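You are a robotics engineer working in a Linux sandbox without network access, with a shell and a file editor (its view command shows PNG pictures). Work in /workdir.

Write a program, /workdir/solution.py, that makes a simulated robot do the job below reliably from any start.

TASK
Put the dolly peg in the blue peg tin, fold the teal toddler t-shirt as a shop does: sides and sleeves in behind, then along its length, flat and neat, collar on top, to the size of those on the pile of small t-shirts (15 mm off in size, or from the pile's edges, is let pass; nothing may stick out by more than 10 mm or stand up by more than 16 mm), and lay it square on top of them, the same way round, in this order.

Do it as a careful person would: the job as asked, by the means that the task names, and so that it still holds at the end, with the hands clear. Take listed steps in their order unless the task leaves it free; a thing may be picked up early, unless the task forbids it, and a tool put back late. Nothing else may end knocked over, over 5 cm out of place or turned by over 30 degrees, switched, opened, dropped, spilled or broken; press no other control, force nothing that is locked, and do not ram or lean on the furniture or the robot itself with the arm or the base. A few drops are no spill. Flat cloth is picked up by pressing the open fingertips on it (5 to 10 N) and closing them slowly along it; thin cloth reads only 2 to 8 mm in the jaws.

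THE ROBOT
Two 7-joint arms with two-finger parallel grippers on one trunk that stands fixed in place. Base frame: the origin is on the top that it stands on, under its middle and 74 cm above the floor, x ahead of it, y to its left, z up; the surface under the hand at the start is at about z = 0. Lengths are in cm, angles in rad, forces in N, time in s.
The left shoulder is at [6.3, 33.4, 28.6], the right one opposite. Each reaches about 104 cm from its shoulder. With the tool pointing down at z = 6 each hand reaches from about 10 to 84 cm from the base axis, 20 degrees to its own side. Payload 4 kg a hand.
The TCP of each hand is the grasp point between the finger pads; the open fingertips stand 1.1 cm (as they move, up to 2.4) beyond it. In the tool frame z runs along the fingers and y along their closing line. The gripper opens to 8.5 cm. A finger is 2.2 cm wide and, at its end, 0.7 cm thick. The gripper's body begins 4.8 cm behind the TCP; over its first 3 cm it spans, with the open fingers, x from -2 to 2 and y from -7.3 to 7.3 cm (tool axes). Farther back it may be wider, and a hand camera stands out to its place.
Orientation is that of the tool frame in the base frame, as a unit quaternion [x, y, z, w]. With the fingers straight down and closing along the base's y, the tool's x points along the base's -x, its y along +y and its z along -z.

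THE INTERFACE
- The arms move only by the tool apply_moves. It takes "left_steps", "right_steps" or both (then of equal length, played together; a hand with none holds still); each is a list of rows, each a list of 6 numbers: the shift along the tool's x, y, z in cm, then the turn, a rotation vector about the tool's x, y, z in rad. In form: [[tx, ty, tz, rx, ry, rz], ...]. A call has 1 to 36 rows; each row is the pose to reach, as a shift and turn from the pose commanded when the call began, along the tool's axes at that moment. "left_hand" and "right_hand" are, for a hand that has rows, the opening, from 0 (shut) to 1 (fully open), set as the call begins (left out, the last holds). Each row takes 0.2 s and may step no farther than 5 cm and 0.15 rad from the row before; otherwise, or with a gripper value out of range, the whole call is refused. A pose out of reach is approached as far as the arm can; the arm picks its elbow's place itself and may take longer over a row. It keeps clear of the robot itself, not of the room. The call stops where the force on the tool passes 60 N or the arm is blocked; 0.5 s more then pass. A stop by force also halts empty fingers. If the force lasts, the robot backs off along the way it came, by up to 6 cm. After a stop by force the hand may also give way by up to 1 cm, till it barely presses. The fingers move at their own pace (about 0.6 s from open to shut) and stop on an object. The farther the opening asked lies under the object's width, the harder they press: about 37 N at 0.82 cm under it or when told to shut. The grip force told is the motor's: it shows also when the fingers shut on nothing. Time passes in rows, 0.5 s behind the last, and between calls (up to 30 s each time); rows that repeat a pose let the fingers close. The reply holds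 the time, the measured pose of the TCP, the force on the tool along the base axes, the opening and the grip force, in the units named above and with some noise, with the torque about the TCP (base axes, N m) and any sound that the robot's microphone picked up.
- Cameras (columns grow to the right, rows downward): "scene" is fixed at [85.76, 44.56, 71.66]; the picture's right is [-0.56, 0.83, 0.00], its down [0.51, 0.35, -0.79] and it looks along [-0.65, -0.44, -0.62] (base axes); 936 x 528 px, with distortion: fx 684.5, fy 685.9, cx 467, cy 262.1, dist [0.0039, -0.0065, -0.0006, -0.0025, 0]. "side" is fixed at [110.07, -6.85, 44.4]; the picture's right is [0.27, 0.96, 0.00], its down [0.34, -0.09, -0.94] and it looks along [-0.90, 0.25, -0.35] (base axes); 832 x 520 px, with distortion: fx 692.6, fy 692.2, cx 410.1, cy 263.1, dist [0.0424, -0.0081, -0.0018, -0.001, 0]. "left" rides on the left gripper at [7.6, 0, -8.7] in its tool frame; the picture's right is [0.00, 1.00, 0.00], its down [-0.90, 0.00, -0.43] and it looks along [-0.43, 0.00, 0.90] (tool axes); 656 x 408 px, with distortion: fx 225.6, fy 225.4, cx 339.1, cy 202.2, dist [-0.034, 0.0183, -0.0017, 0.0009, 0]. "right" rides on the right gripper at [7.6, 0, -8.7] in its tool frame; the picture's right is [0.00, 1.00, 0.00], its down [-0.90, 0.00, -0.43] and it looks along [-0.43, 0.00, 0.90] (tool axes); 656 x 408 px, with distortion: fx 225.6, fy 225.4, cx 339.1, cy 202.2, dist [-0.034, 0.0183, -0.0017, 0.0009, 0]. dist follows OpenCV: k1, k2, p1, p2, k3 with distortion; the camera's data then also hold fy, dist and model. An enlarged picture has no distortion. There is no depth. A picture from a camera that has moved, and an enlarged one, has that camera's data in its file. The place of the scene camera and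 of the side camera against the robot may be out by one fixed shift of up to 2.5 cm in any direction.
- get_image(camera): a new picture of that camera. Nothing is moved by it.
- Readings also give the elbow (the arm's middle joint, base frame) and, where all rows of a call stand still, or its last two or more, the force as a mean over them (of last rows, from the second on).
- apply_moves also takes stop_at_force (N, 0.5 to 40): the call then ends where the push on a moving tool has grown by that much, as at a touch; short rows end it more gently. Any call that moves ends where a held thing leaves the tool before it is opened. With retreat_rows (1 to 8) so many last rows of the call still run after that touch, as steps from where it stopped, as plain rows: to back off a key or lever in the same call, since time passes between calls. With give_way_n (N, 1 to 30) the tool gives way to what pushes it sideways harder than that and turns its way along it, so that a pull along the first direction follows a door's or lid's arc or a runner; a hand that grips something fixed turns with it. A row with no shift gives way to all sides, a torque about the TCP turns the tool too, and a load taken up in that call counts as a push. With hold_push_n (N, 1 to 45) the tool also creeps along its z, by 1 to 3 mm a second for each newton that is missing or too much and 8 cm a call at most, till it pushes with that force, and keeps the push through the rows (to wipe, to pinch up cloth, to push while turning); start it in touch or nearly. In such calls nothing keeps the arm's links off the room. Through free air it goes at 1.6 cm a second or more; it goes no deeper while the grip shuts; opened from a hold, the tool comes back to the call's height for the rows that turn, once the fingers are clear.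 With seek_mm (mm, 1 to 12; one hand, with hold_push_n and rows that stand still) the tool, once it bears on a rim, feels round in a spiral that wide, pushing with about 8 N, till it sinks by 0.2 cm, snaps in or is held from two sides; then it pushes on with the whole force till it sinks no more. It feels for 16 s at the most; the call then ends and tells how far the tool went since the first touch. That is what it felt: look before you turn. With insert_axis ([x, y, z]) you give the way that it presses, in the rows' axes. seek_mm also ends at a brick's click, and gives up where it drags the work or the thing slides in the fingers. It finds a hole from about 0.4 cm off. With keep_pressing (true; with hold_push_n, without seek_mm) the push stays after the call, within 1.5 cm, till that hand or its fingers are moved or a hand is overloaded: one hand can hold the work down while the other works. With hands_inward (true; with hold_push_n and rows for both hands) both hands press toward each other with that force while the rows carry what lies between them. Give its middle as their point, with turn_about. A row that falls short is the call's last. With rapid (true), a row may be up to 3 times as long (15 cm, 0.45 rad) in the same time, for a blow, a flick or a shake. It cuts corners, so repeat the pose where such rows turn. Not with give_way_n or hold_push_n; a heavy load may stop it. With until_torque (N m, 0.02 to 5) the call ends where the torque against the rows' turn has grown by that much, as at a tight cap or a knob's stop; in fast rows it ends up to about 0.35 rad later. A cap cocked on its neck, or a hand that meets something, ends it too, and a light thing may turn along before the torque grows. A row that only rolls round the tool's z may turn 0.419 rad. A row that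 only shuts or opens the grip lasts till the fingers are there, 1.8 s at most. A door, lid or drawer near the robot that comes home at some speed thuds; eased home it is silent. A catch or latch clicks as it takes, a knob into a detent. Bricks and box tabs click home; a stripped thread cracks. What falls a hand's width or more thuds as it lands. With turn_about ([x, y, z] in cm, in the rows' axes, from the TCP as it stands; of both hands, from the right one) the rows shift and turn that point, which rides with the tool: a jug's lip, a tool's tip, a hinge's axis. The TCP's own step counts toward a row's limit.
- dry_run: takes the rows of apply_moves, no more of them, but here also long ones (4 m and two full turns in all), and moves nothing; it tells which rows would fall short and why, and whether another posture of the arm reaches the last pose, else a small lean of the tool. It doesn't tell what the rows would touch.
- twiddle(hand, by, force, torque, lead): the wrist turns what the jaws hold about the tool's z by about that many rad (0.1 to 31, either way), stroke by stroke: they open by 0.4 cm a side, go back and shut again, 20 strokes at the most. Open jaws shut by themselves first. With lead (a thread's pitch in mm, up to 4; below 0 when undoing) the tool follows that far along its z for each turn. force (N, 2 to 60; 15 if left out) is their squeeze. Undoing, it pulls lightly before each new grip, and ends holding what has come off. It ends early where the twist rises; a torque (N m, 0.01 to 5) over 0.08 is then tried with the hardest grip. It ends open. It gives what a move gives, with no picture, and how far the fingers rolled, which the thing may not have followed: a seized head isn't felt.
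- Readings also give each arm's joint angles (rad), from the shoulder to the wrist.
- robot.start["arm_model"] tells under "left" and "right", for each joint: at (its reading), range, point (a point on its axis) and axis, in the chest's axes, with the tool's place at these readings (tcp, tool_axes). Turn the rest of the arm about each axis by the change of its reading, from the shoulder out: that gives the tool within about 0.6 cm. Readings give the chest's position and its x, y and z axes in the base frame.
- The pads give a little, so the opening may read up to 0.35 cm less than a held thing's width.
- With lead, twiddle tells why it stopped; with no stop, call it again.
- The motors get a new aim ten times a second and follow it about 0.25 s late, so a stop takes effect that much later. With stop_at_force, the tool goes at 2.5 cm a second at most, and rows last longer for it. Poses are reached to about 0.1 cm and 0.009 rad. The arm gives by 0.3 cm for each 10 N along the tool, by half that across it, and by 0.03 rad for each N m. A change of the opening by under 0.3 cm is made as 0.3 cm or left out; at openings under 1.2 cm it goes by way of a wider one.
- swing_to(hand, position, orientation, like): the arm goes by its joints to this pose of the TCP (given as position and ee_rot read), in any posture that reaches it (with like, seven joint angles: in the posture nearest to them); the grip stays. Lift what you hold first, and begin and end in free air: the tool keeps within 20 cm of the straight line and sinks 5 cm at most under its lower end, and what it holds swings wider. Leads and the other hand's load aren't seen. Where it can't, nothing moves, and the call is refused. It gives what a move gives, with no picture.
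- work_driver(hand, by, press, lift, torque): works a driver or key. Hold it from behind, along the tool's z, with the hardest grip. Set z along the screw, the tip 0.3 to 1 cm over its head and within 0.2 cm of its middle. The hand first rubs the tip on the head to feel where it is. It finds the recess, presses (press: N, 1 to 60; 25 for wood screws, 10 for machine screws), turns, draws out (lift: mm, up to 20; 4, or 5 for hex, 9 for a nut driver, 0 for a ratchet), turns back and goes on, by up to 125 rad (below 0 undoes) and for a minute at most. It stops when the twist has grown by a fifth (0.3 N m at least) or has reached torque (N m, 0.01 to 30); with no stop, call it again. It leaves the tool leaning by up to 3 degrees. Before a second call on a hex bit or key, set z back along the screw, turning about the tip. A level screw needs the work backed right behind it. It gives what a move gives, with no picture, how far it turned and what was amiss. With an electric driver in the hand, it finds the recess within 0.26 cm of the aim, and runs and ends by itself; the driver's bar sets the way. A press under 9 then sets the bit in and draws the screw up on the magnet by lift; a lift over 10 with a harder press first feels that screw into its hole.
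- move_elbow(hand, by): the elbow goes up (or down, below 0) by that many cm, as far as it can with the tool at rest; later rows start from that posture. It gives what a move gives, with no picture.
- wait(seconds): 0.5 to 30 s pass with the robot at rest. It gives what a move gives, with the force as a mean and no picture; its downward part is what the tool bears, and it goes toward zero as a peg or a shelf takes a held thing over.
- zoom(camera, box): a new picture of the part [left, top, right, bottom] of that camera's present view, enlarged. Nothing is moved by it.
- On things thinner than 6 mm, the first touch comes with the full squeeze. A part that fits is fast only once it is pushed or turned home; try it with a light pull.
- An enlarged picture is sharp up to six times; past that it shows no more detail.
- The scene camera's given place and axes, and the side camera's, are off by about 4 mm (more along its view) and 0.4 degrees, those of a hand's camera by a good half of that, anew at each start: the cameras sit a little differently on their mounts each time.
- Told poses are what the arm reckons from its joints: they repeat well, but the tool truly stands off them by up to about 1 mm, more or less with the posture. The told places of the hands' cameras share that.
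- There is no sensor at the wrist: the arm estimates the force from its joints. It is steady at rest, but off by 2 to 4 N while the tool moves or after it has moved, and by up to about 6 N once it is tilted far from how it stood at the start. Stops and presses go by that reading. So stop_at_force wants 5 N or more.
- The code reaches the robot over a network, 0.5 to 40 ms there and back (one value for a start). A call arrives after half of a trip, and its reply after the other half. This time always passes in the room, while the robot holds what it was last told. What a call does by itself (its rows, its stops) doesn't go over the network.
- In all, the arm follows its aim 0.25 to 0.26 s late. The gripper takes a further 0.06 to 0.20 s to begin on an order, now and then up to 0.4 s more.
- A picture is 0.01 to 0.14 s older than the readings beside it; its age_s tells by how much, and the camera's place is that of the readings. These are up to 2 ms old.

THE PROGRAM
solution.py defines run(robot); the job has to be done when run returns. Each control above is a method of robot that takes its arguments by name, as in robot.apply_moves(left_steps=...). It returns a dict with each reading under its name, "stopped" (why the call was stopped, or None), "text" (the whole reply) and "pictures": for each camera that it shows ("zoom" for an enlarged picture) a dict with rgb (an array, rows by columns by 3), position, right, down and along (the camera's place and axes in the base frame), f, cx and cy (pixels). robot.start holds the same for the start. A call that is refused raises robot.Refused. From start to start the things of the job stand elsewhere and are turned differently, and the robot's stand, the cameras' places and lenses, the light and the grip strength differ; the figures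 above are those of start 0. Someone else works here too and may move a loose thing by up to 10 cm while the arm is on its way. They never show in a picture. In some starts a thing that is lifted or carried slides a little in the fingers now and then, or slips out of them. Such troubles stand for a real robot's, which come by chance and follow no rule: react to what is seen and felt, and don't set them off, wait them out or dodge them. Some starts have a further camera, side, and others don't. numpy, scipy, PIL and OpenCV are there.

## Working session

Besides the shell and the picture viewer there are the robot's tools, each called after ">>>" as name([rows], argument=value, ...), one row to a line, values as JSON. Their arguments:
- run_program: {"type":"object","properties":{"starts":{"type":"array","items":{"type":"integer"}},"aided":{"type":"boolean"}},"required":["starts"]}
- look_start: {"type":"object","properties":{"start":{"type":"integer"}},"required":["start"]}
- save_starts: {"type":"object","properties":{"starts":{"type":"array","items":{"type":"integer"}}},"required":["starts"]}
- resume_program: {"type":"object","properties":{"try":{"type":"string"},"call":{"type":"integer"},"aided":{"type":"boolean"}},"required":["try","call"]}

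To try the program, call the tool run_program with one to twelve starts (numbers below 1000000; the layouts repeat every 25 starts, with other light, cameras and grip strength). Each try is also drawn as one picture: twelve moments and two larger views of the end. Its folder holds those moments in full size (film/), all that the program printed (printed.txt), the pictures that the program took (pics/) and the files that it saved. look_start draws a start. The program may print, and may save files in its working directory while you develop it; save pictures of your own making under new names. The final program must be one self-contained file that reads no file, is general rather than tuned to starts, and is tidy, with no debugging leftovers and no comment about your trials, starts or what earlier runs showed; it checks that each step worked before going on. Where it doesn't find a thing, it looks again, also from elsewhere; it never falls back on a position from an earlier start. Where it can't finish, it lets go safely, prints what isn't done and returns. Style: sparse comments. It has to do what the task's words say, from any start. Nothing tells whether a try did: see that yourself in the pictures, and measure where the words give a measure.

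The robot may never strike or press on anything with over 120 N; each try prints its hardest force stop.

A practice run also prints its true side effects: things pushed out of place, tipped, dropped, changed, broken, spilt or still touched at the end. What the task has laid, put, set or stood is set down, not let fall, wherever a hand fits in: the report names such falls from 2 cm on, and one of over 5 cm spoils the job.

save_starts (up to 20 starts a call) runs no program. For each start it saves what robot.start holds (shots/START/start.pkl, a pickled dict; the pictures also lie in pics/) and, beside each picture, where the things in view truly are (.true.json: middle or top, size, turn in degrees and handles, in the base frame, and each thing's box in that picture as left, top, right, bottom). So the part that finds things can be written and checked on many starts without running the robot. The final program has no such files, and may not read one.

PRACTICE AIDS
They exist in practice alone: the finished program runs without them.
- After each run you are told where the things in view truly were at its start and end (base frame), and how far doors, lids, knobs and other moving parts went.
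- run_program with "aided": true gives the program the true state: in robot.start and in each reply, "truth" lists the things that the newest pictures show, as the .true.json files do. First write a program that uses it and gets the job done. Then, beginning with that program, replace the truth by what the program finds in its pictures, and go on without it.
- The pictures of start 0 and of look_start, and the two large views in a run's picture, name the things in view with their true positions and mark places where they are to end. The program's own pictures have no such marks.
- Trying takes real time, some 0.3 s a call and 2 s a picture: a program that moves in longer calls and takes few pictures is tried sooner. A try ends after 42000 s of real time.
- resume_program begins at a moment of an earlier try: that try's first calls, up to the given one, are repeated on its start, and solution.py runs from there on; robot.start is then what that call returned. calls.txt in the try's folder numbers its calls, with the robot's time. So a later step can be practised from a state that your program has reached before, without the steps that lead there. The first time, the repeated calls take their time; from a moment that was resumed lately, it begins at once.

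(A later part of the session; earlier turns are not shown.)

```bash
cd /workdir && cat src/g_fold.py src/h_run.py
```

```text
Move = namedtuple("Move", "poses hands cost stage frame")
CORNERS, OUTS = np.array([HEM, CUFF]), np.array([HEM_OUT, CUFF_OUT])
SIDE_RIMS, SIDE_IN = np.array([(14.45, -16.7), (21.45, 8.5)]), unit(left_of(CUFF - HEM))
SIDE_WAY = -along(heading(SIDE_IN) + 0.13)
KITE = np.array([(2, 1), (9, -22), (9, -36), (3, -46), (-3, -46), (-9, -36), (-9, -22), (-2, 1)])
BOTH, LENGTH = np.array([-1, 1]), np.ptp(PATTERN[:, 1])
ON_PILE, ASKEW = ("stacked", "pressed"), 0.85
# Sliding the packet sideways or round shears its halves apart, so this much of either is let be.
LET_BE = np.array([0.3, 0.0, 0.025])
TIP_INSET, EDGE_INSET, GRIP_X = 1.4, 0.6, 6.8
PACKET_INSET, PACKET_JAWS = 1.8, 5.0
# How far the cloth comes to lie beyond the fingers.
FIRST_LEAD, SIDE_LEAD, HEM_LEAD, PACKET_LEAD = 2.5, 2.0, 2.0, 4.9
# How much the packet grows on its way, and how far patting moves it toward its foot.
GROWTH, PAT_CREEP = np.array([1.05, 1.2]), 0.3
# The side creases draw together toward the hem, so that the lower half stays hidden under the chest.
TAPER = 0.022
STRICT, TOLERANCE, THICKNESS, PILE_TOP = 1.2, 1.5, 3.1, Room.LOW - 0.2


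def hold_tips(tips):
    return Hold(np.array([tip.point - TIP_INSET * tip.out for tip in tips]), np.array([heading(tip.out) for tip in tips]))


def hold_rim(points, inward, inset=EDGE_INSET):
    """The hold with the jaws across the cloth's rim."""
    return Hold(points + inset * inward, heading(left_of(inward)))


def hold_corners(cloth, tips):
    """The hold at the ends of the rim that runs between two corners."""
    a, b = (tip.point for tip in tips)
    inward = unit(left_of(b - a))
    inward *= np.sign(dot(inward, cloth.middle - a))
    return hold_rim(np.array([cloth.rim(p + 1.8 * unit(q - p), inward) for p, q in ((a, b), (b, a))]), inward)


def hold_side(frames, side):
    return hold_rim(frames.place(SIDE_RIMS * (side, 1)), frames.way([SIDE_IN * (side, 1)]))


def side_crease(side, offset):
    return Crease(math.pi * (side < 0) - side * TAPER, offset)


def both_ways(frames, half, y):
    """The ends of a level hold in the frames, in either order."""
    return np.array([frames.place([(-k * half, y), (k * half, y)]) for k in BOTH])


class ShirtWork:
    """Spreads, folds and stacks the shirt, with a look at it before each move."""

    def __init__(self, worker, tin, shots):
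        self.worker, self.room, self.planner, self.tin = worker, worker.room, worker.planner, tin
        self.catalogue = Catalogue()
        seen = [mask for shot in shots if (mask := find_shirt(worker.view(shot, TABLE, 1.0), self.room.inside)) is not None]
        self.place = TABLE.middle(max(seen, key=np.sum)) if seen else STATIONS[2]
        self.pile = worker.locate("pile", find_pile)[0]
        self.size = self.pile.size + (0.7, 1.1)
        self.width, self.length = self.size - GROWTH
        self.stage, self.angle, self.folded_at, self.slides = "heap", 0.0, [], 0
        self.slacks = iter(np.interp(np.arange(120), (0, 40, 85, 110), (STRICT, STRICT + 0.05, TOLERANCE, 3)))

    def run(self):
        """Gives the folded size and its distance from the pile's edges. A few setbacks don't end the work."""
        for _ in range(3):
            with contextlib.suppress(Trouble, self.worker.bot.robot.Refused):
                return self.work()
            self.worker.withdraw()
        return self.work()

    def work(self):
        """Starts afresh from whatever turns out badly, and grows less strict as the rounds go by."""
        for slack in self.slacks:
            cloth = self.see()
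            block = cloth.block(self.angle)
            log('        slack', fm(slack, 2), 'flaws', fm([self.flaw(block, z) for z in (self.size, self.size + (-0.2, 0.7), (self.width - 0.2, LENGTH + 0.5))]), 'offset', fm(self.offset(cloth, block)), 'askew', fm(self.askew(block)))  # DEV
            flaw = max(self.flaw(block, self.size), STRICT * cloth.ledge(block)) if self.faces_right(cloth, block) else np.inf
            miss = max(flaw, self.offset(cloth, block))
            if self.stage in ON_PILE and flaw < slack + 0.8 and self.slides and ASKEW < self.askew(block) < 6:
                self.square(block)
            elif self.stage == "stacked" and miss < slack + 0.8:
                self.stage = "pressed" if self.press_flat(cloth) < THICKNESS + slack - STRICT else "heap"
            elif self.stage == "pressed" and miss < slack:
                if miss > TOLERANCE:
                    break
                if self.tidy_up(block):
                    return block.size, self.offset(cloth, block)
            elif self.stage == "packet" and self.flaw(block, (self.width + 0.6, self.size[1] + 0.2)) < slack + 0.35:
                self.stack(cloth, block)
            elif self.stage in ("strip", "packet") and self.flaw(block, (self.width + 0.1, LENGTH + 0.5)) < slack + 0.45:
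                self.fold_length(cloth, block)
            else:
                if self.stage in ON_PILE:
                    self.start_over(block)
                if not self.tin.set_aside():
                    self.open_or_fold(cloth)
        raise Trouble("the t-shirt would not lie neatly enough")

    def start_over(self, block):
        """Gives up the packet on the pile; the next is folded narrower or wider, by how this one came out."""
        excess = (block.size[0] + block.widest) / 2 - self.size[0]
        if abs(excess) < 2.5:
            self.width = np.clip(self.width - 0.5 * excess, *(self.size[0] - GROWTH[0] + 0.8 * BOTH))
        self.stage = "heap"

    def tidy_up(self, block):
        """Puts the tin back, and tells whether the packet then still lies as it did."""
        if not self.tin.aside:
            return True
        self.tin.put_back()
        before, after = (b.frame.place(rectangle(b.size)) for b in (block, self.see().block(self.angle)))
        return np.abs(after - before).max() < 0.5

    def see(self):
        places = [self.place] + list(STATIONS)
        for tries in range(7):
            if not places:
                break
            over = places.pop(0)
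            shot = self.worker.look(over)
            self.room.follow(self.worker.view(shot, TABLE, 3.2))
            z = Room.LOW + 1.0 if self.stage in ON_PILE else {"heap": 1.0, "packet": 1.2}.get(self.stage, 0.5)
            mask = find_shirt(self.worker.view(shot, TABLE, z), self.room.inside)
            if mask is None:
                continue
            centre, radius = cv2.minEnclosingCircle(TABLE.outline(mask).astype(np.float32))
            self.place = np.array(centre)
            if norm(self.place - over) + radius > 29 and tries < 4:
                places.insert(0, self.place)
                continue
            view = self.worker.closeup(shot, self.place, radius + 3, z, self.stage not in ("strip", "packet", *ON_PILE))
            if (mask := find_shirt(view, self.room.inside)) is not None:
                return Cloth(view, mask)
        raise Trouble("the t-shirt is not found")

    def flaw(self, block, size):
        """How far the block is from being a clean rectangle of that size."""
        return max(np.abs(block.size - size).max(), block.widest - size[0], 1.4 * block.ragged)

    def faces_right(self, cloth, block):
        """Whether the print is on top and toward the foot, as it is when the collar is where it belongs."""
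        return cloth.print_area > 20 and block.frame.local(cloth.grid.middle(cloth.print))[1] < 0

    def askew(self, block):
        """How far the block's corners have to go for it to lie square on the pile."""
        corners, creep = rectangle(self.size), (0, PAT_CREEP * (self.stage == "stacked"))
        return np.abs(self.pile.frame.local(block.frame.place(corners)) - creep - corners).max()

    def offset(self, cloth, block):
        """How far the block is from the pile's edges, going by where the pile was and by what shows of it."""
        corners = self.pile.frame.local(block.frame.place(rectangle(block.size)))
        shows = cloth.field[cloth.red & (TABLE.sample(self.room.inside, cloth.places, 0) > 1)]
        return max(np.abs(corners - rectangle(self.size)).max(), -shows.min(initial=0) - 1.5)

    def strain(self, keys):
        return self.planner.strain(self.room.stood_on(keys))

    def outlook(self, keys):
        """The cost of a later move."""
        return self.strain(keys) + self.room.footing(keys[1][..., :2])

    def moves(self, stage, keys, frames, middle, costs=0.0):
        """The safe moves through the keys; frames and middle tell where each would leave the shirt."""
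        places, angles = frames.place([middle]).reshape(-1, 2), np.ravel(frames.angle)
        return [Move(r.poses, r.hands, r.cost, stage, Frame(places[r.index % len(angles)], angles[r.index % len(angles)]))
                for r in self.planner.routes(self.room.stood_on(leaving(keys)), costs)]

    def lays(self, stage, hold, outlines, keys, later, middle):
        """The moves that lay the shirt where there is room for it; keys and later costs are functions of its frames."""
        if self.strain(pinching(hold)) > 30:
            log('        out of reach', stage, fm(hold.points), fm(self.strain(pinching(hold))))  # DEV
            return []
        frames, costs = self.planner.placements(outlines, lambda f: np.atleast_2d(self.strain(keys(f))).min(0) + later(f))
        self.parts = frames, costs, np.atleast_2d(self.strain(keys(frames))).min(0), later(frames)  # DEV
        return self.moves(stage, keys(frames), frames, middle, costs)

    def make(self, moves, opening=JAWS):
        """Makes the cheapest move that the arms can follow; False if there is none."""
        move, done = self.worker.handle(sorted(moves, key=lambda move: move.cost), opening)
        if done:
            self.stage, (self.place, self.angle) = move.stage, move.frame
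            self.folded_at += [move.frame] * (move.stage == "side")
        return move is not None

    def open_or_fold(self, cloth):
        lie = cloth.lie(self.catalogue)
        if lie.misfit < 1.2 and cloth.area > 620:
            if self.stage in ("side", "strip") and self.is_half_folded(cloth, lie) and self.make(self.fold_side(cloth, lie)):
                return
            if self.spread(cloth, lie):
                return
        tips = cloth.tips()
        if self.stage == "kite" and tips:
            ends = [max(tips, key=lambda tip: tip.merit + 0.4 * end * dot(tip.point, along(self.angle))) for end in BOTH]
            span = norm(ends[0].point - ends[1].point)
            if span > 39.5 and self.make(self.hang(hold_tips(ends), span - 2 * TIP_INSET + 0.5, "hung")):
                return
            tips = ends[:1] + tips
        else:
            trail = -along(self.angle) * (0.08 if self.stage in ("hung", "cuffs") else 0)
            tips.sort(key=lambda tip: self.planner.chance.normal(0, 0.25) - tip.merit - dot(tip.point, trail))
        if not any(self.make(self.take_tip(hold_tips([tip]))) for tip in tips):
            raise Trouble("no corner of the t-shirt is in reach")

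    def take_tip(self, hold):
        """Hangs the shirt from one corner and lays it out, so that its tail is the corner farthest from that."""
        def later(frames):
            both_ends = Hold(frames.place([(0, 0), (0, -42)]), frames.angle)
            return self.outlook(pinching(both_ends)) + self.room.brink(frames.place([(0, -48 - DRAG)]))

        outlines = [(KITE, 1), (rectangle((6, DRAG)) - (0, 46 + DRAG / 2), 0.3)]
        return self.lays("kite", hold, outlines, lambda f: laying(hold, f.centre, along(f.angle), 46), later, (0, -21))

    def hang(self, hold, span, stage):
        """Hangs the shirt from two far corners and lays it out, which leaves one crease between them."""
        def later(frames):
            if stage == "cuffs":
                return self.outlook(pinching(hold_rim(frames.place([(-12.7, -28), (12.7, -28)]), along(frames.angle))))
            cuffs = [Hold(frames.place([(k * half, 0), (-k * 12, -25)]), frames.angle + [math.pi / 2, -k * 0.6]) for k in BOTH]
            return np.mean([self.outlook(pinching(both)) for both in cuffs], 0)

        half = span / 2
        outline = np.array([(half + 1, 1), (half, -6), (15, -12), (14, -28), (-14, -28), (-15, -12), (-half, -6), (-half - 1, 1)])
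        return self.lays(stage, hold, [(outline, 1), (rectangle((26, DRAG)) - (0, 28 + DRAG / 2), 0.2)],
                         lambda f: laying(hold, both_ways(f, half, 0), along(f.angle), 29), later, (0, -10))

    def side_tips(self, cloth, lie, side):
        places = lie.place(CORNERS * (side, 1))
        outs = unit(places - lie.place((CORNERS - 2 * OUTS) * (side, 1)))
        return [cloth.tip(out, place, 4) for out, place in zip(outs, places)]

    def span(self, lie, hold):
        """How far apart the hands may go without straining any layer that they hold."""
        a, b = (lie.under(point) for point in hold.points)
        return norm(a[:, None] - b).min()

    def spread(self, cloth, lie):
        """Hangs the shirt from two free corners that have its crease fall open."""
        tips = {side: self.side_tips(cloth, lie, side) for side in BOTH}
        miss = {side: norm([tip.point for tip in tips[side]] - lie.place(CORNERS * (side, 1))) for side in BOTH}
        cover = {side: np.array([lie.covered(p) for p in CORNERS * (side, 1)]) for side in BOTH}
        creased, fall = lie.crease is not NO_CREASE, along(lie.crease.angle)
        log('        corners miss', fm(list(miss.values())), 'cover', fm(list(cover.values())), 'creased', creased)  # DEV
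        free = [side for side in BOTH if cover[side][0] < -1 and miss[side][0] < 5.5]
        holds = {side: hold_corners(cloth, tips[side]) for side in free
                 if cover[side][1] < 1 and (not creased or dot(fall, SIDE_IN * (side, 1)) > 0.6)}
        leads = {side: -side if cloth.print_area > 12 else side for side in BOTH}
        clean = [side for side in holds if miss[side].max() < 2 and self.span(lie, holds[side]) > 23.5]
        if self.make([move for side in clean for move in self.first_fold(holds[side], leads[side])]):
            return True
        for side in sorted(holds, key=lambda side: miss[side].max()):
            if self.make(self.take_side(holds[side], self.span(lie, holds[side]), leads[side])):
                return True
        if len(free) == 2 and (not creased or fall[1] > -0.3):
            hem = hold_corners(cloth, [tips[side][0] for side in BOTH])
            if self.make(self.take_hem(hem, self.span(lie, hem))):
                return True
        cuffs = hold_tips([tips[side][1] for side in BOTH])
        return (max(cover[side][1] for side in BOTH) < 2 and self.stage != "cuffs"
                and self.make(self.hang(cuffs, self.span(lie, cuffs), "cuffs")))

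    def open_lays(self, hold, way, keys):
        def later(frames):
            sides = np.sort([self.outlook(pinching(hold_side(frames, side))) for side in BOTH], 0)
            crossing = np.maximum(0, -np.sin(frames.angle[:, 0]) * math.sin(self.best_heading) - 0.1)
            return sides[0] + 0.2 * np.minimum(sides[1], 25) + 60 * crossing

        outlines = [(np.clip(PATTERN, (-HEM[0], -99), (HEM[0], 99)), 0.7), (PATTERN, 0.3), (PATTERN - DRAG * np.array(way), 0)]
        return self.lays("open", hold, outlines, keys, later, (0, 0))

    def take_hem(self, hold, span):
        """Hangs the shirt from its hem and lays it out."""
        return self.open_lays(hold, (0, -1), lambda f: laying(hold, both_ways(f, span / 2, HEM[1] + 1.5), -along(f.angle), 39, LAY_PITCH))

    def take_side(self, hold, span, lead):
        """Hangs the shirt from a hem corner and a cuff, and lays it face down with that side on the lead."""
        held = (SIDE_RIMS[0] + EDGE_INSET * SIDE_IN + np.outer((0, span), unit(CUFF - HEM))) * (lead, 1)
        return self.open_lays(hold, (lead, 0), lambda f: laying(hold, f.place(held), f.way([SIDE_WAY * (lead, 1)]), 41, LAY_PITCH))

    def first_fold(self, hold, lead):
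        """Lays the shirt face down by one side, and folds that side in without letting go."""
        def keys(frames):
            laid = laying(hold, frames.place(held), frames.way([SIDE_WAY * (lead, 1)]), 41)
            return folding(laid, frames.place(side_crease(lead, self.width / 2 + FIRST_LEAD / 2).mirrored(held)), 1.4)

        held, (outlines, later) = (SIDE_RIMS + EDGE_INSET * SIDE_IN) * (lead, 1), self.folding_needs(lead)
        return self.lays("side", hold, outlines, keys, later, (-4 * lead, 0))

    def folding_needs(self, lead):
        """The outlines that need room for folding, and the cost of the later moves; it is higher where folding has gone wrong."""
        def later(frames):
            hem, waist = (frames.place([(-GRIP_X, y), (GRIP_X, y)]) for y in (HEM[1], 0))
            near = [(norm(frames.centre - old.centre) / 10) ** 2 + (wrap(frames.angle - old.angle) / 0.4) ** 2 for old in self.folded_at]
            return (self.outlook(self.side_fold(hold_side(frames, -lead), frames, side_crease(-lead, half)))
                    + self.outlook(self.length_fold(hem, frames, PATTERN[:, 1].max(), 0, 0.3))
                    + self.outlook(self.onto_pile(waist, frames, True)) + sum(3 * np.exp(-gap[:, 0]) for gap in near))

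        half = self.width / 2
        return [(np.clip(PATTERN, (-half, -99), (half, 99)), 6), (np.minimum(PATTERN, (-half, 99)) * (lead, 1), 0.7),
                (np.maximum(PATTERN, (half, -99)) * (lead, 1), 0.3), (PATTERN - (DRAG * lead, 0), 0.03)], later

    def best_heading(self):
        """How the shirt is best headed for folding."""
        frames, costs = min((self.planner.placements(*self.folding_needs(lead)) for lead in BOTH), key=lambda found: found[1][0])
        log('        berth', fm(frames.centre[0, 0]), fm(np.degrees(frames.angle[0, 0]) % 360), fm(costs[0]))  # DEV
        return frames.angle[0, 0]

    def is_half_folded(self, cloth, lie):
        return (lie.misfit < 0.5 and cloth.print_area < 8 and abs(math.sin(lie.crease.angle)) < 0.08
                and abs(lie.crease.offset - self.width / 2) < 1.5)

    def side_fold(self, hold, frame, crease):
        ends = crease._replace(offset=crease.offset + SIDE_LEAD / 2).mirrored(frame.local(hold.points))
        return folding(pinching(hold), frame.place(ends), 1.4)

    def fold_side(self, cloth, lie):
        side = -int(np.sign(math.cos(lie.crease.angle)))
        hold = hold_corners(cloth, self.side_tips(cloth, lie, side))
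        crease = Crease(lie.crease.angle + math.pi - 2 * side * TAPER, self.width - lie.crease.offset)
        return self.moves("strip", self.side_fold(hold, lie.frame, crease), lie.frame, (0, 0))

    def length_fold(self, rims, frame, top, pull, pitch):
        hold, back = hold_rim(rims, along(frame.angle)), -pull * along(frame.angle)
        ends = Crease(math.pi / 2, top - self.length - HEM_LEAD / 2).mirrored(frame.local(hold.points))
        return folding(pinching(hold) + [pose(hold.points + back, 1.0, hold.yaws)], frame.place(ends) + back, 2.0, pitch)

    def foot(self, cloth, block):
        """Two points on the rim at the block's foot."""
        places = block.frame.place([(side * GRIP_X, -block.size[1] / 2) for side in BOTH])
        return np.array([cloth.rim(place, along(block.frame.angle)) for place in places])

    def fold_length(self, cloth, block):
        """Folds the hem up to the shoulders, after pulling the strip back if the hands need the room."""
        rims, moves = self.foot(cloth, block), []
        for pull, pitch in itertools.product((0, 3, 6, 9), (FOLD_PITCH, 0.3, 0)):
            keys = self.length_fold(rims, block.frame, block.size[1] / 2, pull, pitch)
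            moves += self.moves("packet", keys, block.frame, (0, self.length / 2 - pull), 0.06 * pull + 2 * (FOLD_PITCH - pitch) ** 2)
        if not self.make(moves):
            self.stage = "heap"

    def carrying(self, hold, frames, turn_over, floor):
        ends = frames.place([(side * GRIP_X, PACKET_LEAD - self.size[1] / 2) for side in (-BOTH if turn_over else BOTH)])
        return stacking(hold, ends, -along(frames.angle), 19, floor)

    def onto_pile(self, rims, frame, turn_over):
        return self.carrying(hold_rim(rims, along(frame.angle), PACKET_INSET), self.pile.frame, turn_over, Room.LOW)

    def stack(self, cloth, block):
        """Takes the packet by its fold, so that both halves are held, and lays it collar up on the pile."""
        self.stage, self.slides = "heap", 5
        with contextlib.suppress(Trouble):
            self.pile = self.worker.locate("pile", find_pile)[0]
            rims, turn_over = self.foot(cloth, block), cloth.print_area < 20
            moves = self.moves("stacked", self.onto_pile(rims, block.frame, turn_over), self.pile.frame, (0, 0))
            self.stage = "packet"
            if not (self.make(moves, PACKET_JAWS) or turn_over and self.make(self.turn_packet(rims, block.frame), PACKET_JAWS)):
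                self.stage = "heap"

    def turn_packet(self, rims, frame):
        """Lays the packet collar up at a place from which the hands can get it onto the pile."""
        hold, outline, foot = hold_rim(rims, along(frame.angle), PACKET_INSET), rectangle(self.size), np.c_[BOTH * GRIP_X, [-self.size[1] / 2] * 2]
        return self.lays("packet", hold, [(outline, 6), (outline + (0, DRAG), 1)], lambda f: self.carrying(hold, f, True, 0.2),
                         lambda f: self.outlook(self.onto_pile(f.place(foot), f, False)), (0, 0))

    def square(self, block):
        """Slides the packet to its place. The fingers go farther than it has to, as its layers give."""
        now, spots = block.frame, np.array([[(-6, y), (6, y)] for y in (0, 2.5)])
        miss = np.r_[now.local(self.pile.frame.place((0, PAT_CREEP))), wrap(self.pile.frame.angle - now.angle)]
        x, y, turn = 1.6 * (miss - np.clip(miss, -LET_BE, LET_BE))
        goal = Frame(now.place((x, y)), now.angle + turn)
        self.worker.slide(now.place(spots), goal.place(spots), (now.angle, goal.angle), PILE_TOP)
        self.stage, self.slides = "stacked", self.slides - 1

    def press_flat(self, cloth):
        """Pats the packet wherever it stands up, and gives its thickness."""
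        frame, bounds = self.pile.frame, self.pile.size / 2 - (1.5, 3.5)
        for rounds_left in range(3, -1, -1):
            grid, heights = self.worker.heights(frame.centre, 14, Room.LOW + np.arange(-1.5, 7, 0.1))
            places = frame.local(grid.all_places())
            over = np.where(cloth.depth(grid.all_places()) > 0.5, np.nan_to_num(heights) - PILE_TOP, 0)
            over = ndimage.grey_opening(over, footprint=grid.disc(0.4))
            log('        thickness', fm(over.max()), 'median', fm(np.median(over[over > 0])))  # DEV
            keep(f'relief{rounds_left}', (grid.corner, heights, over))  # DEV
            if over.max() < THICKNESS - 0.5 or not rounds_left:
                break
            spots = []
            while over.max() > THICKNESS - 1 and len(spots) < 8:
                spot = places[np.unravel_index(over.argmax(), over.shape)]
                over[(np.abs(places - spot) < (2.0, 3.5)).all(-1)] = 0
                spots.append(np.clip(spot, -bounds, bounds))
            self.worker.pat(frame.place(sorted(spots, key=heading)), frame.angle, PILE_TOP)
        return over.max()


def run(robot):
    worker, tin = Worker(robot), None
    undone = ["the peg is not in the tin", "the t-shirt is not neatly folded on the pile"]
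    try:
        shots = worker.survey()
        peg = PegWork(worker)
        peg.run(shots)
        del undone[0]
        tin = TinWork(peg)
        (width, length), offset = ShirtWork(worker, tin, shots).run()
        print(f"The peg is in the tin. The t-shirt lies on the pile, {width:.1f} by {length:.1f} cm, within {offset:.1f} cm of its edges.")
    except (Trouble, robot.Refused) as trouble:
        worker.withdraw()
        if tin:
            with contextlib.suppress(Trouble, robot.Refused):
                tin.put_back()
            undone += ["the tin is not back in its place"] * tin.aside
        print(f"Not finished ({trouble}): {'; '.join(undone)}.")
```

```bash
cd /workdir && cat src/b_see.py src/d_plan.py
```

```text
class Grid:
    """A patch of the level plane as seen from above: rows run along -x, columns along -y."""

    def __init__(self, centre, half, scale):
        self.scale = scale
        self.corner = xy(centre) + half
        self.shape = tuple(np.broadcast_to(np.round(2 * np.asarray(half) * scale).astype(int), 2))

    def places(self, cells):
        return self.corner - (np.asarray(cells) + 0.5) / self.scale

    def cells(self, places):
        return (self.corner - np.asarray(places)) * self.scale - 0.5

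    def all_places(self):
        return self.places(np.moveaxis(np.indices(self.shape), 0, -1))

    def sample(self, field, places, outside):
        cells = np.moveaxis(self.cells(places), -1, 0)
        return ndimage.map_coordinates(field, cells, order=1, cval=outside, output=float)

    def disc(self, radius):
        n = 2 * max(1, round(radius * self.scale)) + 1
        return cv2.getStructuringElement(cv2.MORPH_ELLIPSE, (n, n))

    def opened(self, mask, radius):
        return cv2.morphologyEx(mask.astype(np.uint8), cv2.MORPH_OPEN, self.disc(radius)) > 0

    def closed(self, mask, radius):
        return cv2.morphologyEx(mask.astype(np.uint8), cv2.MORPH_CLOSE, self.disc(radius)) > 0

    def grown(self, mask, radius):
        return cv2.dilate(mask.astype(np.uint8), self.disc(radius)) > 0

    def depth(self, mask):
        """Distance to the mask's edge, above zero inside it."""
        inside, outside = (cv2.distanceTransform(m.astype(np.uint8), cv2.DIST_L2, 0) for m in (mask, ~mask))
        return np.clip(np.where(mask, inside - 0.5, 0.5 - outside) / self.scale, -200, 200)

    def blobs(self, mask, least):
        labels, n = ndimage.label(mask)
        sizes = np.bincount(labels.ravel(), minlength=n + 1)[1:] / self.scale ** 2
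        return [ndimage.binary_fill_holes(labels == i + 1) for i in np.argsort(-sizes) if sizes[i] >= least]

    def area(self, mask):
        return mask.sum() / self.scale ** 2

    def outline(self, mask):
        found = cv2.findContours(mask.astype(np.uint8), cv2.RETR_EXTERNAL, cv2.CHAIN_APPROX_NONE)[0]
        return self.places(max(found, key=len)[:, 0, ::-1])

    def middle(self, mask):
        return self.places(ndimage.center_of_mass(mask))

    def box(self, mask):
        """The least rectangle round the mask: its frame, headed along its length, and its width and length."""
        centre, size, angle = cv2.minAreaRect(self.outline(mask).astype(np.float32))
        angle = math.radians(angle + (90 if size[1] > size[0] else 0))
        return Frame(np.array(centre), angle), np.sort(size) + 1 / self.scale

    def hull(self, mask):
        return self.filled(cv2.convexHull(self.outline(mask).astype(np.float32))[:, 0])

    def filled(self, polygon):
        mask = np.zeros(self.shape, np.uint8)
        return cv2.fillPoly(mask, [np.round(self.cells(polygon)[:, ::-1] * 16).astype(np.int32)], 1, shift=4) > 0


def tints(rgb):
    """Green against red, and blue against green."""
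    f = np.log(rgb.astype(np.float32) + 2)
    return f[..., 1] - f[..., 0], f[..., 2] - f[..., 1]


class View:
    """A picture laid onto a grid at height z; its tints are told against the table's."""

    def __init__(self, picture, grid, z, table):
        self.grid = grid
        self.table_is = table  # DEV
        places = grid.all_places()
        uv = np.nan_to_num(project(picture, np.dstack([places, np.full(grid.shape, z)])), nan=-9).astype(np.float32)
        h, w = picture["rgb"].shape[:2]
        self.seen = (uv[..., 0] > 1) & (uv[..., 0] < w - 2) & (uv[..., 1] > 1) & (uv[..., 1] < h - 2)
        self.rgb = cv2.remap(np.asarray(picture["rgb"], np.float32), uv[..., 0], uv[..., 1], cv2.INTER_LINEAR)
        soft = cv2.GaussianBlur(self.rgb, (0, 0), 1.0)
        u, v = tints(soft)
        self.u, self.v, self.light = u - table[0], v - table[1], soft[..., 1] / table[2]
        self.clipped = soft[..., 0] > 247

    def table(self):
        return self.seen & (self.u > -0.075) & ((self.u < 0.1) | self.clipped & (self.u < 0.25)) & (np.abs(self.v) < 0.17)

    def coloured(self):
        """Neither the table's colour nor the grey of the robot, nor a blend of the two."""
        return self.seen & (self.light > 0.25) & ((self.u < -0.11) | (np.abs(self.v - 1.55 * self.u) > 0.33))

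    def teal(self):
        return self.seen & (self.u > 0.34) & (self.v > 0.45 * self.u) & (self.v < 1.05 * self.u) & (self.light > 0.15)

    def printed(self):
        """White or yellow, as the print on the shirt's front."""
        return self.seen & (self.light > 0.9) & (self.u > -0.05) & (self.u < 0.4) & ((self.u > 0.12) | (self.v < -0.15))

    def blue(self):
        return self.seen & (self.u > 0.08) & (self.v > 1.2 * self.u) & (2 * self.v - self.u > 0.76)

    def red(self):
        return self.seen & (self.u < -0.2) & (self.v > 0.2)


def table_colour(picture):
    """The commonest wood colour of the top ahead of the robot, and how much of it is washed out."""
    rgb = View(picture, Grid((32, 0), np.array([22, 30]), 2), 0, (0, 0, 1)).rgb.reshape(-1, 3)
    u, v = tints(rgb)
    wood = (rgb[:, 1] > 40) & (u < 0.02) & (u > -0.45) & (v < -0.1)
    if wood.sum() < 200:
        return (-0.25, -0.43, 130.0), 1.0
    return (np.median(u[wood]), np.median(v[wood]), np.median(rgb[wood, 1])), float(np.mean(rgb[:, 1] > 245))


TABLE = Grid((35, 0), np.array([45, 70]), 2)
Thing = namedtuple("Thing", "frame size")


def rectangle(size):
    return np.array([[-1, 1], [1, 1], [1, -1], [-1, -1]]) * np.asarray(size) / 2


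def patches(grid, mask, least):
    return grid.blobs(grid.closed(grid.opened(mask, 0.2), 0.4), least)


def find_tin(view, on_top):
    for mask in patches(view.grid, view.blue(), 40):
        frame, size = view.grid.box(mask)
        if 5 < size[0] < 14 and 11 < size[1] < 22 and np.percentile(view.v[mask], 90) > 0.59 and on_top(frame.centre):
            return Thing(frame, size)
    return None


def find_pile(view, on_top):
    """The top shirt of the pile, headed toward its collar, where the shoulders leave the corners bare."""
    for mask in patches(view.grid, view.red(), 150):
        frame, size = view.grid.box(mask)
        if 15 < size[0] and size[1] < 24 and view.grid.area(mask) > 0.8 * size.prod() and on_top(frame.centre):
            bare = norm(view.grid.outline(mask)[:, None] - frame.place(rectangle(size))).min(0)
            quarter = int(np.argmax(np.minimum(bare, np.roll(bare, -1)) + [0.2, 0, 0.2, 0]))
            return Thing(Frame(frame.centre, frame.angle - quarter * math.pi / 2), size[::-1] if quarter % 2 else size)
    return None


def peg_kernels(scale, angle):
    """A peg's quarters as filters: light wood, a dark slot, and a shadow round it."""
    size = 12 * scale + 1
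    across, length = np.moveaxis(Frame(0, angle).local(Grid((0, 0), size / scale / 2, 3 * scale).all_places()), -1, 0)
    beyond = np.maximum(np.abs(across) - 0.7, np.abs(length) - 4.5)
    shade = np.select([beyond > 0, (np.abs(across) < 0.17) & (length < 1)], [-0.5, -1.0], 1.0)
    for a, b in itertools.product((1, -1), repeat=2):
        part = (beyond < 0.7) & (a * across > 0) & (b * length > 0)
        kernel = np.where(part, shade - shade[part].mean(), 0).astype(np.float32)
        yield cv2.resize(kernel * 18 / np.abs(kernel).sum(), (size, size), interpolation=cv2.INTER_AREA)


def find_peg(view, within):
    """The likeliest place of the peg, and its contrast."""
    grid, angles = view.grid, np.arange(48) * math.pi / 24
    light, wood = np.log(view.rgb[..., 1] + 2), view.table().astype(np.float32)
    share, ground = (cv2.GaussianBlur(f, (0, 0), 2 * grid.scale) for f in (wood, wood * light))
    light = np.clip(light - ground / (share + 1e-3), -0.7, 0.4)
    quarters = np.array([[cv2.filter2D(light, -1, k) for k in peg_kernels(grid.scale, a)] for a in angles])
    hidden = grid.opened(~view.seen | (view.light < 0.3), 0.5)
    scores = (2 * quarters.min(1) + quarters.mean(1)) / 3 * (within & (share > 0.7) & (grid.depth(hidden) < -2.5))
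    best = np.unravel_index(scores.argmax(), scores.shape)
    return Frame(grid.places(best[1:]), angles[best[0]]), scores[best]


def find_shirt(view, inside):
    """The teal patch on the top, with its print. Teal that runs on beyond the top's edge belongs to the room."""
    grid, teal = view.grid, view.teal()
    inside = TABLE.sample(inside, grid.all_places(), -99)
    far = (inside < -15) | (inside < 0) & ~ndimage.binary_erosion(view.seen, iterations=2)
    teal &= ~ndimage.binary_propagation(teal & far, mask=teal & (inside < 1))
    found = [patch for patch in patches(grid, teal, 60) if inside[patch].max() > 4]
    if not found:
        return None
    teal = max(found, key=lambda patch: np.count_nonzero(inside[patch] > 4))
    return patches(grid, teal | grid.hull(teal) & view.printed(), 0)[0]


def relief(pictures, grid, levels):
    """The height at which the weave matches best between the pictures, at each place; nan where that is unclear."""
    def weave(picture, z):
        light = np.log(View(picture, grid, z, (0, 0, 1)).rgb[..., 1] + 2)
        fine = cv2.GaussianBlur(light, (0, 0), 0.8) - cv2.GaussianBlur(light, (0, 0), 0.33 * grid.scale)
        return fine / np.sqrt(cv2.GaussianBlur(fine ** 2, (0, 0), 0.3 * grid.scale) + 1e-5)

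    match = np.array([np.mean([cv2.GaussianBlur(a * b, (0, 0), 0.5 * grid.scale)
                               for a, b in itertools.combinations([weave(p, z) for p in pictures], 2)], 0) for z in levels])
    heights = levels[match.argmax(0)]
    smooth = np.abs(heights - ndimage.median_filter(heights, int(1.5 * grid.scale))) < 0.4
    sure = smooth & (match.max(0) > 0.3) & (ndimage.morphological_gradient(heights, 3) < 1)
    labels = ndimage.label(sure)[0]
    return np.where(sure & (np.bincount(labels.ravel())[labels] > 25 * grid.scale ** 2), heights, np.nan)


class Room:
    """What is known of the top: where it ends, what stands on it, and how much room there is at each place."""

    LOW, TALL = 4.3, 16.0

    def __init__(self, posts):
        self.to_posts = np.min([norm(TABLE.all_places() - p) for p in posts], 0) - 5.5
        self.inside = self.to_tin = self.to_pile = self.to_low = self.to_others = np.full(TABLE.shape, 99.0)
        self.tin = self.pile = None
        self.others = np.zeros(TABLE.shape, bool)

    def learn(self, views):
        self.map_top(views, np.zeros(TABLE.shape, bool))
        if masks := [mask for view in views if (mask := find_shirt(view, self.inside)) is not None]:
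            self.map_top(views, np.any(masks, 0))
        for view in views:
            self.follow(view)

    def map_top(self, views, shirt):
        taken = np.any([TABLE.opened(v.coloured(), 0.5) for v in views], 0) & ~TABLE.grown(shirt, 1.5)
        bare = TABLE.closed(np.any([v.table() for v in views], 0) & ~taken | shirt, 0.5)
        parts = TABLE.blobs(TABLE.opened(bare, 1.5), 500)
        if not parts:
            raise Trouble("the table top is not made out")
        top = TABLE.hull(parts[0])
        self.inside, self.others = TABLE.depth(top), top & ~bare & (self.to_posts > 8)

    def on_top(self, p):
        return TABLE.sample(np.minimum(self.inside + 2, self.to_posts - 2), [p], -99)[0] > 0

    def follow(self, view, least=3.0):
        """Keeps track of the tin and the pile, if they are seen whole and have moved by at least that much."""
        def newer(old, new):
            if not (old and new and least):
                return new or old
            return new if norm(new.frame.centre - old.frame.centre) >= least and norm(np.sort(new.size) - np.sort(old.size)) < 1.8 else old

        self.tin, self.pile = newer(self.tin, find_tin(view, self.on_top)), newer(self.pile, find_pile(view, self.on_top))
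        self.to_tin, self.to_pile = (-TABLE.depth(TABLE.filled(thing.frame.place(rectangle(thing.size + 0.6)))) if thing
                                     else np.full(TABLE.shape, 99.0) for thing in (self.tin, self.pile))
        self.to_low = np.minimum(self.to_tin, self.to_pile)
        self.others &= self.to_low > 4
        self.to_others = -TABLE.depth(TABLE.opened(self.others, 1.0))

    def middle(self, to_low, near):
        """The place with the most room round it."""
        places = TABLE.all_places()
        roomy = np.min([self.inside + 2, self.to_posts - 2, to_low + 2, self.to_others], 0) - 0.3 * norm(places - near)
        return places.reshape(-1, 2)[roomy.argmax()]

    def hazards(self):
        """How bad each place is for cloth to be drawn over, where it catches on things, and to be left lying on."""
        snags = np.clip(2.5 - np.min([self.to_low, self.to_posts + 1, self.to_others - 2], 0), 0, 4.5) ** 2
        beyond, behind = (np.clip(1.5 - distance, 0, 9) ** 2 for distance in (self.inside, TABLE.all_places()[..., 0]))
        return 0.3 * snags, 0.1 * beyond + 0.03 * behind

    def footing(self, points):
        """How bad it is to plan a pinch at these points, given that the cloth may come to lie a little off."""
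        clear = np.min([self.inside + 1, self.to_tin, np.maximum(self.to_pile, 1.5 - self.to_pile), self.to_others], 0)
        return TABLE.sample(np.clip(5.5 - clear, 0, 6) ** 2 + 3 * (self.to_pile < 0), points, 40).sum(-1)

    def brink(self, points):
        """How bad it is to hang the cloth over these points, given that it may slip out of the fingers."""
        return 0.15 * (np.maximum(0, 12 - TABLE.sample(self.inside, points, -20)) ** 2).sum(-1)

    def ground(self, places):
        """The height of cloth that is draped over the low things."""
        return np.clip(self.LOW - 0.4 - 1.2 * TABLE.sample(self.to_low, places, 99), 0, self.LOW - 0.4)

    def stood_on(self, keys):
        """The keys of a move, raised where its pinch is on the pile or its fingers pass over the low things."""
        on_pile = TABLE.sample(self.to_pile, keys[1][..., :2], 99) < 0.5
        rises = [on_pile * (self.LOW - 0.2)] * 2
        rises += [(TABLE.sample(self.to_low, q[..., :2], 99) < 4) * np.maximum(0, self.LOW + 0.9 - q[..., 2]) for q in keys[2:]]
        return [q + pose((0, 0), rise, 0) for q, rise in zip(keys, rises)]

    def headroom(self, points):
        low, others = (TABLE.sample(field, points[..., :2], 99) for field in (self.to_low, self.to_others))
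        z = points[..., 2]
        return np.min([z + 0.5, np.maximum(z - self.LOW, low - 1), np.maximum(z - self.TALL, others)], 0)


Hold = namedtuple("Hold", "points yaws")
Route = namedtuple("Route", "poses hands index cost")
PRESS_Z, DRAG, ARCH = 0.05, 5.0, 0.55
LAY_PITCH, FOLD_PITCH = 0.25, 0.7


def path(keys):
    """Keys of poses [..., hold, 6] as paths [..., hold, key, 6]."""
    return np.stack(np.broadcast_arrays(*keys), -2)


def pinching(hold):
    return [pose(hold.points, z, hold.yaws) for z in (8, PRESS_Z)]


def leaving(keys):
    """The keys, and one more that draws the fingers out along themselves."""
    back = -4.5 * pointing(keys[-1])
    return keys + [keys[-1] + pose(back, back[..., 2], 0)]


def lifting(hold, starts, way, depth, rises=0.0):
    """Keys that lift the cloth till it hangs free and bring the held points over the starts, each higher by its rise."""
    middles = [p.mean(-2, keepdims=True) for p in (hold.points, starts)]
    before, after = hold.points - middles[0], starts - middles[1]
    if starts.shape[-2] == 2:
        turn = wrap(heading(after) - heading(before))[..., :1]
    else:
        turn = wrap(heading(way) - hold.yaws)
    keys, top = pinching(hold), depth + 7
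    for t, spread, z in ((0, 0.3, 0.4 * top), (0, 1, top - 3), (0.25, 1, top), (0.5, 1, top), (0.75, 1, top), (1, 1, top - 5)):
        reach = norm(before) + (norm(after) - norm(before)) * spread
        place = middles[0] + (middles[1] - middles[0]) * t + along(heading(before) + turn * t) * reach[..., None]
        keys.append(pose(place, z + rises * spread, hold.yaws + turn * t))
    return keys


def laying(hold, ends, way, depth, pitch=0.0):
    """Keys that lift the cloth and lay it down along way, drawing it straight, with the fingers trailing by pitch."""
    ahead = dot(ends - ends.mean(-2, keepdims=True), way)
    keys = lifting(hold, ends - way * (depth + DRAG + 2 + ahead[..., None]), way, depth, ahead)
    yaws, lean = keys[-1][..., 3], -way * pitch
    low = pose(ends - way * 4, 3.3, yaws, lean)
    return keys + [keys[-1] + (low - keys[-1]) * t for t in (0.25, 0.5, 0.7, 0.85, 1)] + [pose(ends, 0.9, yaws, lean)]


def folding(keys, ends, end_z, pitch=FOLD_PITCH):
    """The keys, and more that take the held points over in an arch to the ends, where the fingers trail by pitch."""
    start = keys[-1]
    shift = ends - start[..., :2]
    end = pose(ends, end_z, start[..., 3], -unit(shift) * pitch)
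    rise = pose((0, 0), 0.8 + ARCH * norm(shift) / 2, 0)
    return keys + [start + (end - start) * (1 - math.cos(a)) / 2 + rise * math.sin(a) for a in np.arange(1, 7) * math.pi / 6]


def stacking(hold, ends, way, depth, floor):
    """Keys that lift a packet by one end and lay it down along way on a floor."""
    keys = lifting(hold, ends - way * (depth + DRAG), way, depth + floor - 3)
    end, bulge = pose(ends, floor + 1.5, keys[-1][..., 3]), pose(way * 2, 2, 0)
    return keys + [keys[-1] + (end - keys[-1]) * t + bulge * math.sin(t * math.pi) for t in (0.25, 0.5, 0.75, 1)]


def gaps(balls, radii, others, other_radii):
    """How far each ball is from the nearest of the others."""
    squares = sum((balls[..., None, k] - others[..., None, :, k]) ** 2 for k in range(3))
    return (np.sqrt(squares) - other_radii).min(-1) - radii


class Planner:
    """Finds routes that keep the arms in reach and clear of everything. A route's poses run by key and hand."""

    BODY = np.array([(0, 0, 3)] + [(-0.7 - 0.37 * (z - 10), 0, z) for z in range(10, 71, 6)], np.float32)
    BODY_RADII = np.array([7.0] + [5.3] * 11, np.float32)
    HOME = np.array([36.0, 0.0])
    # The ways to bend a pair of poses: any at all, or each hand's yaw and its lean with and across that, and a shift of both.
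    ANY_BEND = np.eye(12).reshape(12, 2, 6) * (5, 5, 5, 0.3, 0.3, 0.3)
    CLOTH_BEND = np.concatenate([ANY_BEND[[3, 4, 5, 9, 10, 11]], ANY_BEND[:2] + ANY_BEND[6:8]])
    PINCH_STIFFNESS = (3.0, 0.6, 12.0) * 2 + (1e5,) * 2
    LAY_STIFFNESS = (0.5, 0.35, 0.15) * 2 + (1e5,) * 2
    HANG_STIFFNESS = (0.1, 0.03, 0.03) * 2 + (1e5,) * 2
    CARRY_STIFFNESS = (0.05, 0.02, 0.02) * 2 + (0.05,) * 2

    def __init__(self, arms, room):
        self.arms, self.room, self.chance = [arms[s] for s in SIDES], room, np.random.default_rng(0)
        self.tried = []  # DEV
        parks = [np.array([46.0, 51.0 * SIGN[s]]) for s in SIDES]
        self.parked = np.array([pose(p, 26, arm.inward(p)) for p, arm in zip(parks, self.arms)])

    def spare(self, poses):
        """How far the pairs of poses keep from each of their limits; the first is that the arms don't cross."""
        radii, hand = Arm.RADII, Arm.HAND_BALLS
        balls = [np.asfortranarray(arm.balls(poses[:, i]), np.float32) for i, arm in enumerate(self.arms)]
        between, middle = poses[:, 0, :2] - poses[:, 1, :2], poses[..., :2].mean(1)
        ahead = unit(sum(unit(middle - arm.base) for arm in self.arms) + (0.3, 0))
        spare = [3 * (dot(between, left_of(ahead)) + 0.4 * norm(between))[:, None]]
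        for i, (arm, own) in enumerate(zip(self.arms, balls)):
            q = poses[:, i]
            elbow, wrist, reach = arm.joints(q)
            elbow_out = dot(elbow[:, :2] - arm.base, unit(wrist[:, :2] - arm.base))
            spare += [gaps(own[:, 5:], radii[5:], balls[1 - i], radii) - 1.3,
                      gaps(own[:, 7:], radii[7:], self.BODY, self.BODY_RADII) - 1.5,
                      gaps(own[:, hand], radii[hand], own[:, :6], radii[:6]) - 3.5,
                      self.room.headroom(own[:, hand]) - radii[hand],
                      np.c_[2 * reach - 1, 0.1 * (elbow_out - 4), (2.8 - np.abs(arm.twist(q))) * 20, (1.3 - norm(q[:, 4:])) * 20]]
        return np.concatenate(spare, 1, dtype=np.float32)

    def faults(self, poses):
        """By how much the pairs of poses miss their limits, rounded off where they just meet them."""
        flat = poses.reshape(-1, 2, 6)
        spare = np.concatenate([self.spare(np.asfortranarray(flat[i:i + 1000])) for i in range(0, len(flat), 1000)])
        return np.ascontiguousarray((np.sqrt(spare ** 2 + 0.2) - spare) / 2).reshape(poses.shape[:-2] + (-1,))

    def bend(self, poses, ways, stiffness, free=1.0, rough=False):
        """The routes [route, key, hand, 6] bent to meet their limits, their costs, and their worst faults."""
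        ahead, count = along(poses[..., 3]), len(ways)
        nudges, u = 0.01 * np.eye(count + 1, count, -1)[:, None, None], np.zeros(poses.shape[:2] + (count,))

        def bent(u):
            d = np.tensordot(u, ways, 1) * free
            return poses + np.concatenate([d[..., :4], d[..., 4:5] * ahead + d[..., 5:] * left_of(ahead)], -1)

        rounds, smooth = (4, 0.0) if rough else (14, 0.15)
        for _ in range(rounds):
            faults = self.faults(bent(u + nudges))
            slopes = np.moveaxis(faults[1:] - faults[0], 0, -2) * 100
            kinks = -np.diff(u, 2, axis=1, prepend=u[:, :1], append=u[:, -1:])
            pull = slopes @ faults[0, ..., None] + (stiffness * u + smooth * kinks)[..., None]
            step = np.linalg.solve(slopes @ slopes.swapaxes(-1, -2) + np.eye(count) * (stiffness + 0.5)[..., None], pull)[..., 0]
            u -= step / np.maximum(1, norm(step) / 1.5)[..., None]
        poses = bent(u)
        faults = self.faults(poses)
        if not rough:
            faults = np.concatenate([faults, self.faults((poses[:, 1:] + poses[:, :-1]) / 2) / 2], 1)
        costs = (faults ** 2).sum((1, 2)) + (stiffness * u ** 2).sum((1, 2)) + smooth * (np.diff(u, axis=1) ** 2).sum((1, 2))
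        return poses, costs, faults.max((1, 2))

    def choices(self, paths):
        """Each way to give the paths [path, hold, key, 6] to the hands, and those hands; a hand without one is parked."""
        count, found = paths.shape[1], []
        for hands, flips in itertools.product(itertools.permutations(range(2), count), itertools.product((0, math.pi), repeat=count)):
            poses = np.tile(self.parked, (len(paths), paths.shape[2], 1, 1))
            for q, hand, flip in zip(paths.swapaxes(0, 1), hands, flips):
                twist = self.arms[hand].twist(q) - flip
                turns = np.round((twist.max(-1) + twist.min(-1)) / (4 * math.pi))[..., None]
                poses[..., hand, :] = q + pose((0, 0), 0, flip + 2 * math.pi * turns)
            found.append((poses, hands))
        return map(np.array, zip(*found))

    def attempts(self, keys, picks, rough):
        """Bends the likeliest choices for each path through the keys. Results run by pick, then by path."""
        kept = np.arange(len(keys))[1::2] if rough else np.arange(len(keys))
        paths = path(keys)[..., kept, :]
        poses, hands = self.choices(paths.reshape((-1,) + paths.shape[-3:]))
        faults = self.faults(poses)
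        order = np.argsort((faults.max(-1) + 2 * faults[..., 0]).sum(-1), 0)[:picks]
        poses, hands = np.concatenate(poses[order, np.arange(order.shape[1])]), hands[order.ravel()]
        free = (hands[..., None] == np.arange(2)).any(1)[:, None, :, None]
        z = np.where(free, poses[..., 2:3], 99).min(2)
        kinds = [kept[:, None] == 1, z < 6, z > np.maximum(20, z.max(1, keepdims=True) - 4)]
        stiffness = np.select(kinds, [self.PINCH_STIFFNESS, self.LAY_STIFFNESS, self.CARRY_STIFFNESS], self.HANG_STIFFNESS)
        count = 8 if z.max() > 20 else 6
        return hands, *self.bend(poses, self.CLOTH_BEND[:count], stiffness[..., :count], free, rough)

    def strain(self, keys):
        """A quick guess at the cost of each path through the keys, of which the second is the pinch."""
        _, _, costs, worst = self.attempts(keys, 2, True)
        return (costs + 8 * np.maximum(0, worst - 0.4)).reshape((2,) + path(keys).shape[:-3]).min(0)

    def routes(self, keys, costs=0.0):
        """Safe routes along any of the paths through the keys, the cheapest first."""
        costs = np.broadcast_to(costs, path(keys).shape[:-3]).ravel()
        hands, poses, bends, worst = self.attempts(keys, 3 if len(costs) > 6 else 8, False)
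        index = np.arange(len(hands)) % len(costs)
        costs = costs[index] + bends
        self.tried += [(self.faults(q), q) for q in poses[np.argsort(worst)[:3]]]  # DEV
        return [Route(poses[i], tuple(hands[i].tolist()), index[i], costs[i]) for i in np.argsort(costs) if worst[i] < 1]

    def rigid_routes(self, keys, costs):
        """Like routes, for a load that allows no bending."""
        paths = path(keys)
        poses, hands = self.choices(paths.reshape((-1,) + paths.shape[-3:]))
        faults = self.faults(poses)
        costs = np.broadcast_to(costs, paths.shape[:-3]).ravel() + (faults ** 2).sum((2, 3))
        safe = np.argwhere(faults.max((2, 3)) < 0.8)
        return sorted((Route(poses[c, i], tuple(hands[c].tolist()), i, costs[c, i]) for c, i in safe), key=lambda route: route.cost)

    def flights(self, start, goal):
        """Safe routes through the air that go round each arm's own base, with the hands well apart."""
        paces = np.array([(1, 1), (0.5, 2.5), (2.5, 0.5)])[:, None]
        t = ((1 - np.cos(np.linspace(0, math.pi, 17)[1:-1, None])) / 2) ** paces
        bases = np.array([arm.base for arm in self.arms])
        out, back = start[:, :2] - bases, goal[:, :2] - bases
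        poses = start + (goal - start) * t[..., None]
        radius = norm(out) + (norm(back) - norm(out)) * t
        places = bases + along(heading(out) + (heading(back) - heading(out)) * t) * radius[..., None]
        between = places - places[..., ::-1, :]
        poses[..., :2] = places + unit(between) * np.maximum(0, 12 - norm(between) / 2)[..., None]
        poses[..., 2] = np.maximum(poses[..., 2], 12)
        poses, costs, worst = self.bend(poses, self.ANY_BEND, np.full(t.shape[:2] + (12,), 0.07))
        return [np.concatenate([poses[i], [goal]]) for i in np.argsort(costs + (0, 1, 1)) if worst[i] < 1]

    def placements(self, outlines, judge):
        """The best frames for a piece of work, and their costs. Each outline's weight tells how much it needs the top under it."""
        lattice = Grid((0, 0), 60, 0.3).all_places().reshape(-1, 2)
        parts = [np.vstack([dense(o, 2.5), lattice[SHEET.sample(SHEET.filled(o), lattice, 0) > 0.5]]) for o, _ in outlines]
        points, (snags, falls) = np.vstack(parts), self.room.hazards()
        weights = np.concatenate([np.full(len(part), weight) for part, (_, weight) in zip(parts, outlines)])

        def frames(spots):
            return Frame(spots[:, None, :2], spots[:, 2:])

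        def ground(spots):
            places = frames(spots).place(points)
            return (TABLE.sample(snags, places, 0).sum(-1) + TABLE.sample(falls, places, 10) @ weights
                    + (norm(np.average(places, 1, weights) - self.HOME) / 12) ** 2)

        centres, spots = Grid(self.HOME, np.array([36, 54]), 1 / 3).all_places().reshape(-1, 2), []
        for angle in np.arange(24) * math.pi / 12:
            turned = np.c_[centres + self.chance.uniform(-1.5, 1.5, 2), np.full(len(centres), angle)]
            spots.append(turned[np.argsort(ground(turned))[np.arange(12) * np.arange(6, 18) // 6]])
        spots = np.vstack(spots)
        costs = ground(spots) + judge(frames(spots))
        for parents, spread in ((20, 2.0), (15, 1.5), (10, 1.0), (5, 0.6)):
            near = np.repeat(spots[np.argsort(costs)[:parents]], 60 // parents, 0)
            near += self.chance.normal(0, spread, near.shape) * (1, 1, 0.06)
            spots, costs = np.vstack([spots, near]), np.r_[costs, ground(near) + judge(frames(near))]
        best = []
        for i in np.argsort(costs):
            if len(best) < 12 and all(norm((spots[i] - spots[j]) * (1, 1, 20)) > 0.5 * len(best) for j in best):
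                best.append(i)
        return frames(spots[best]), costs[best]
```

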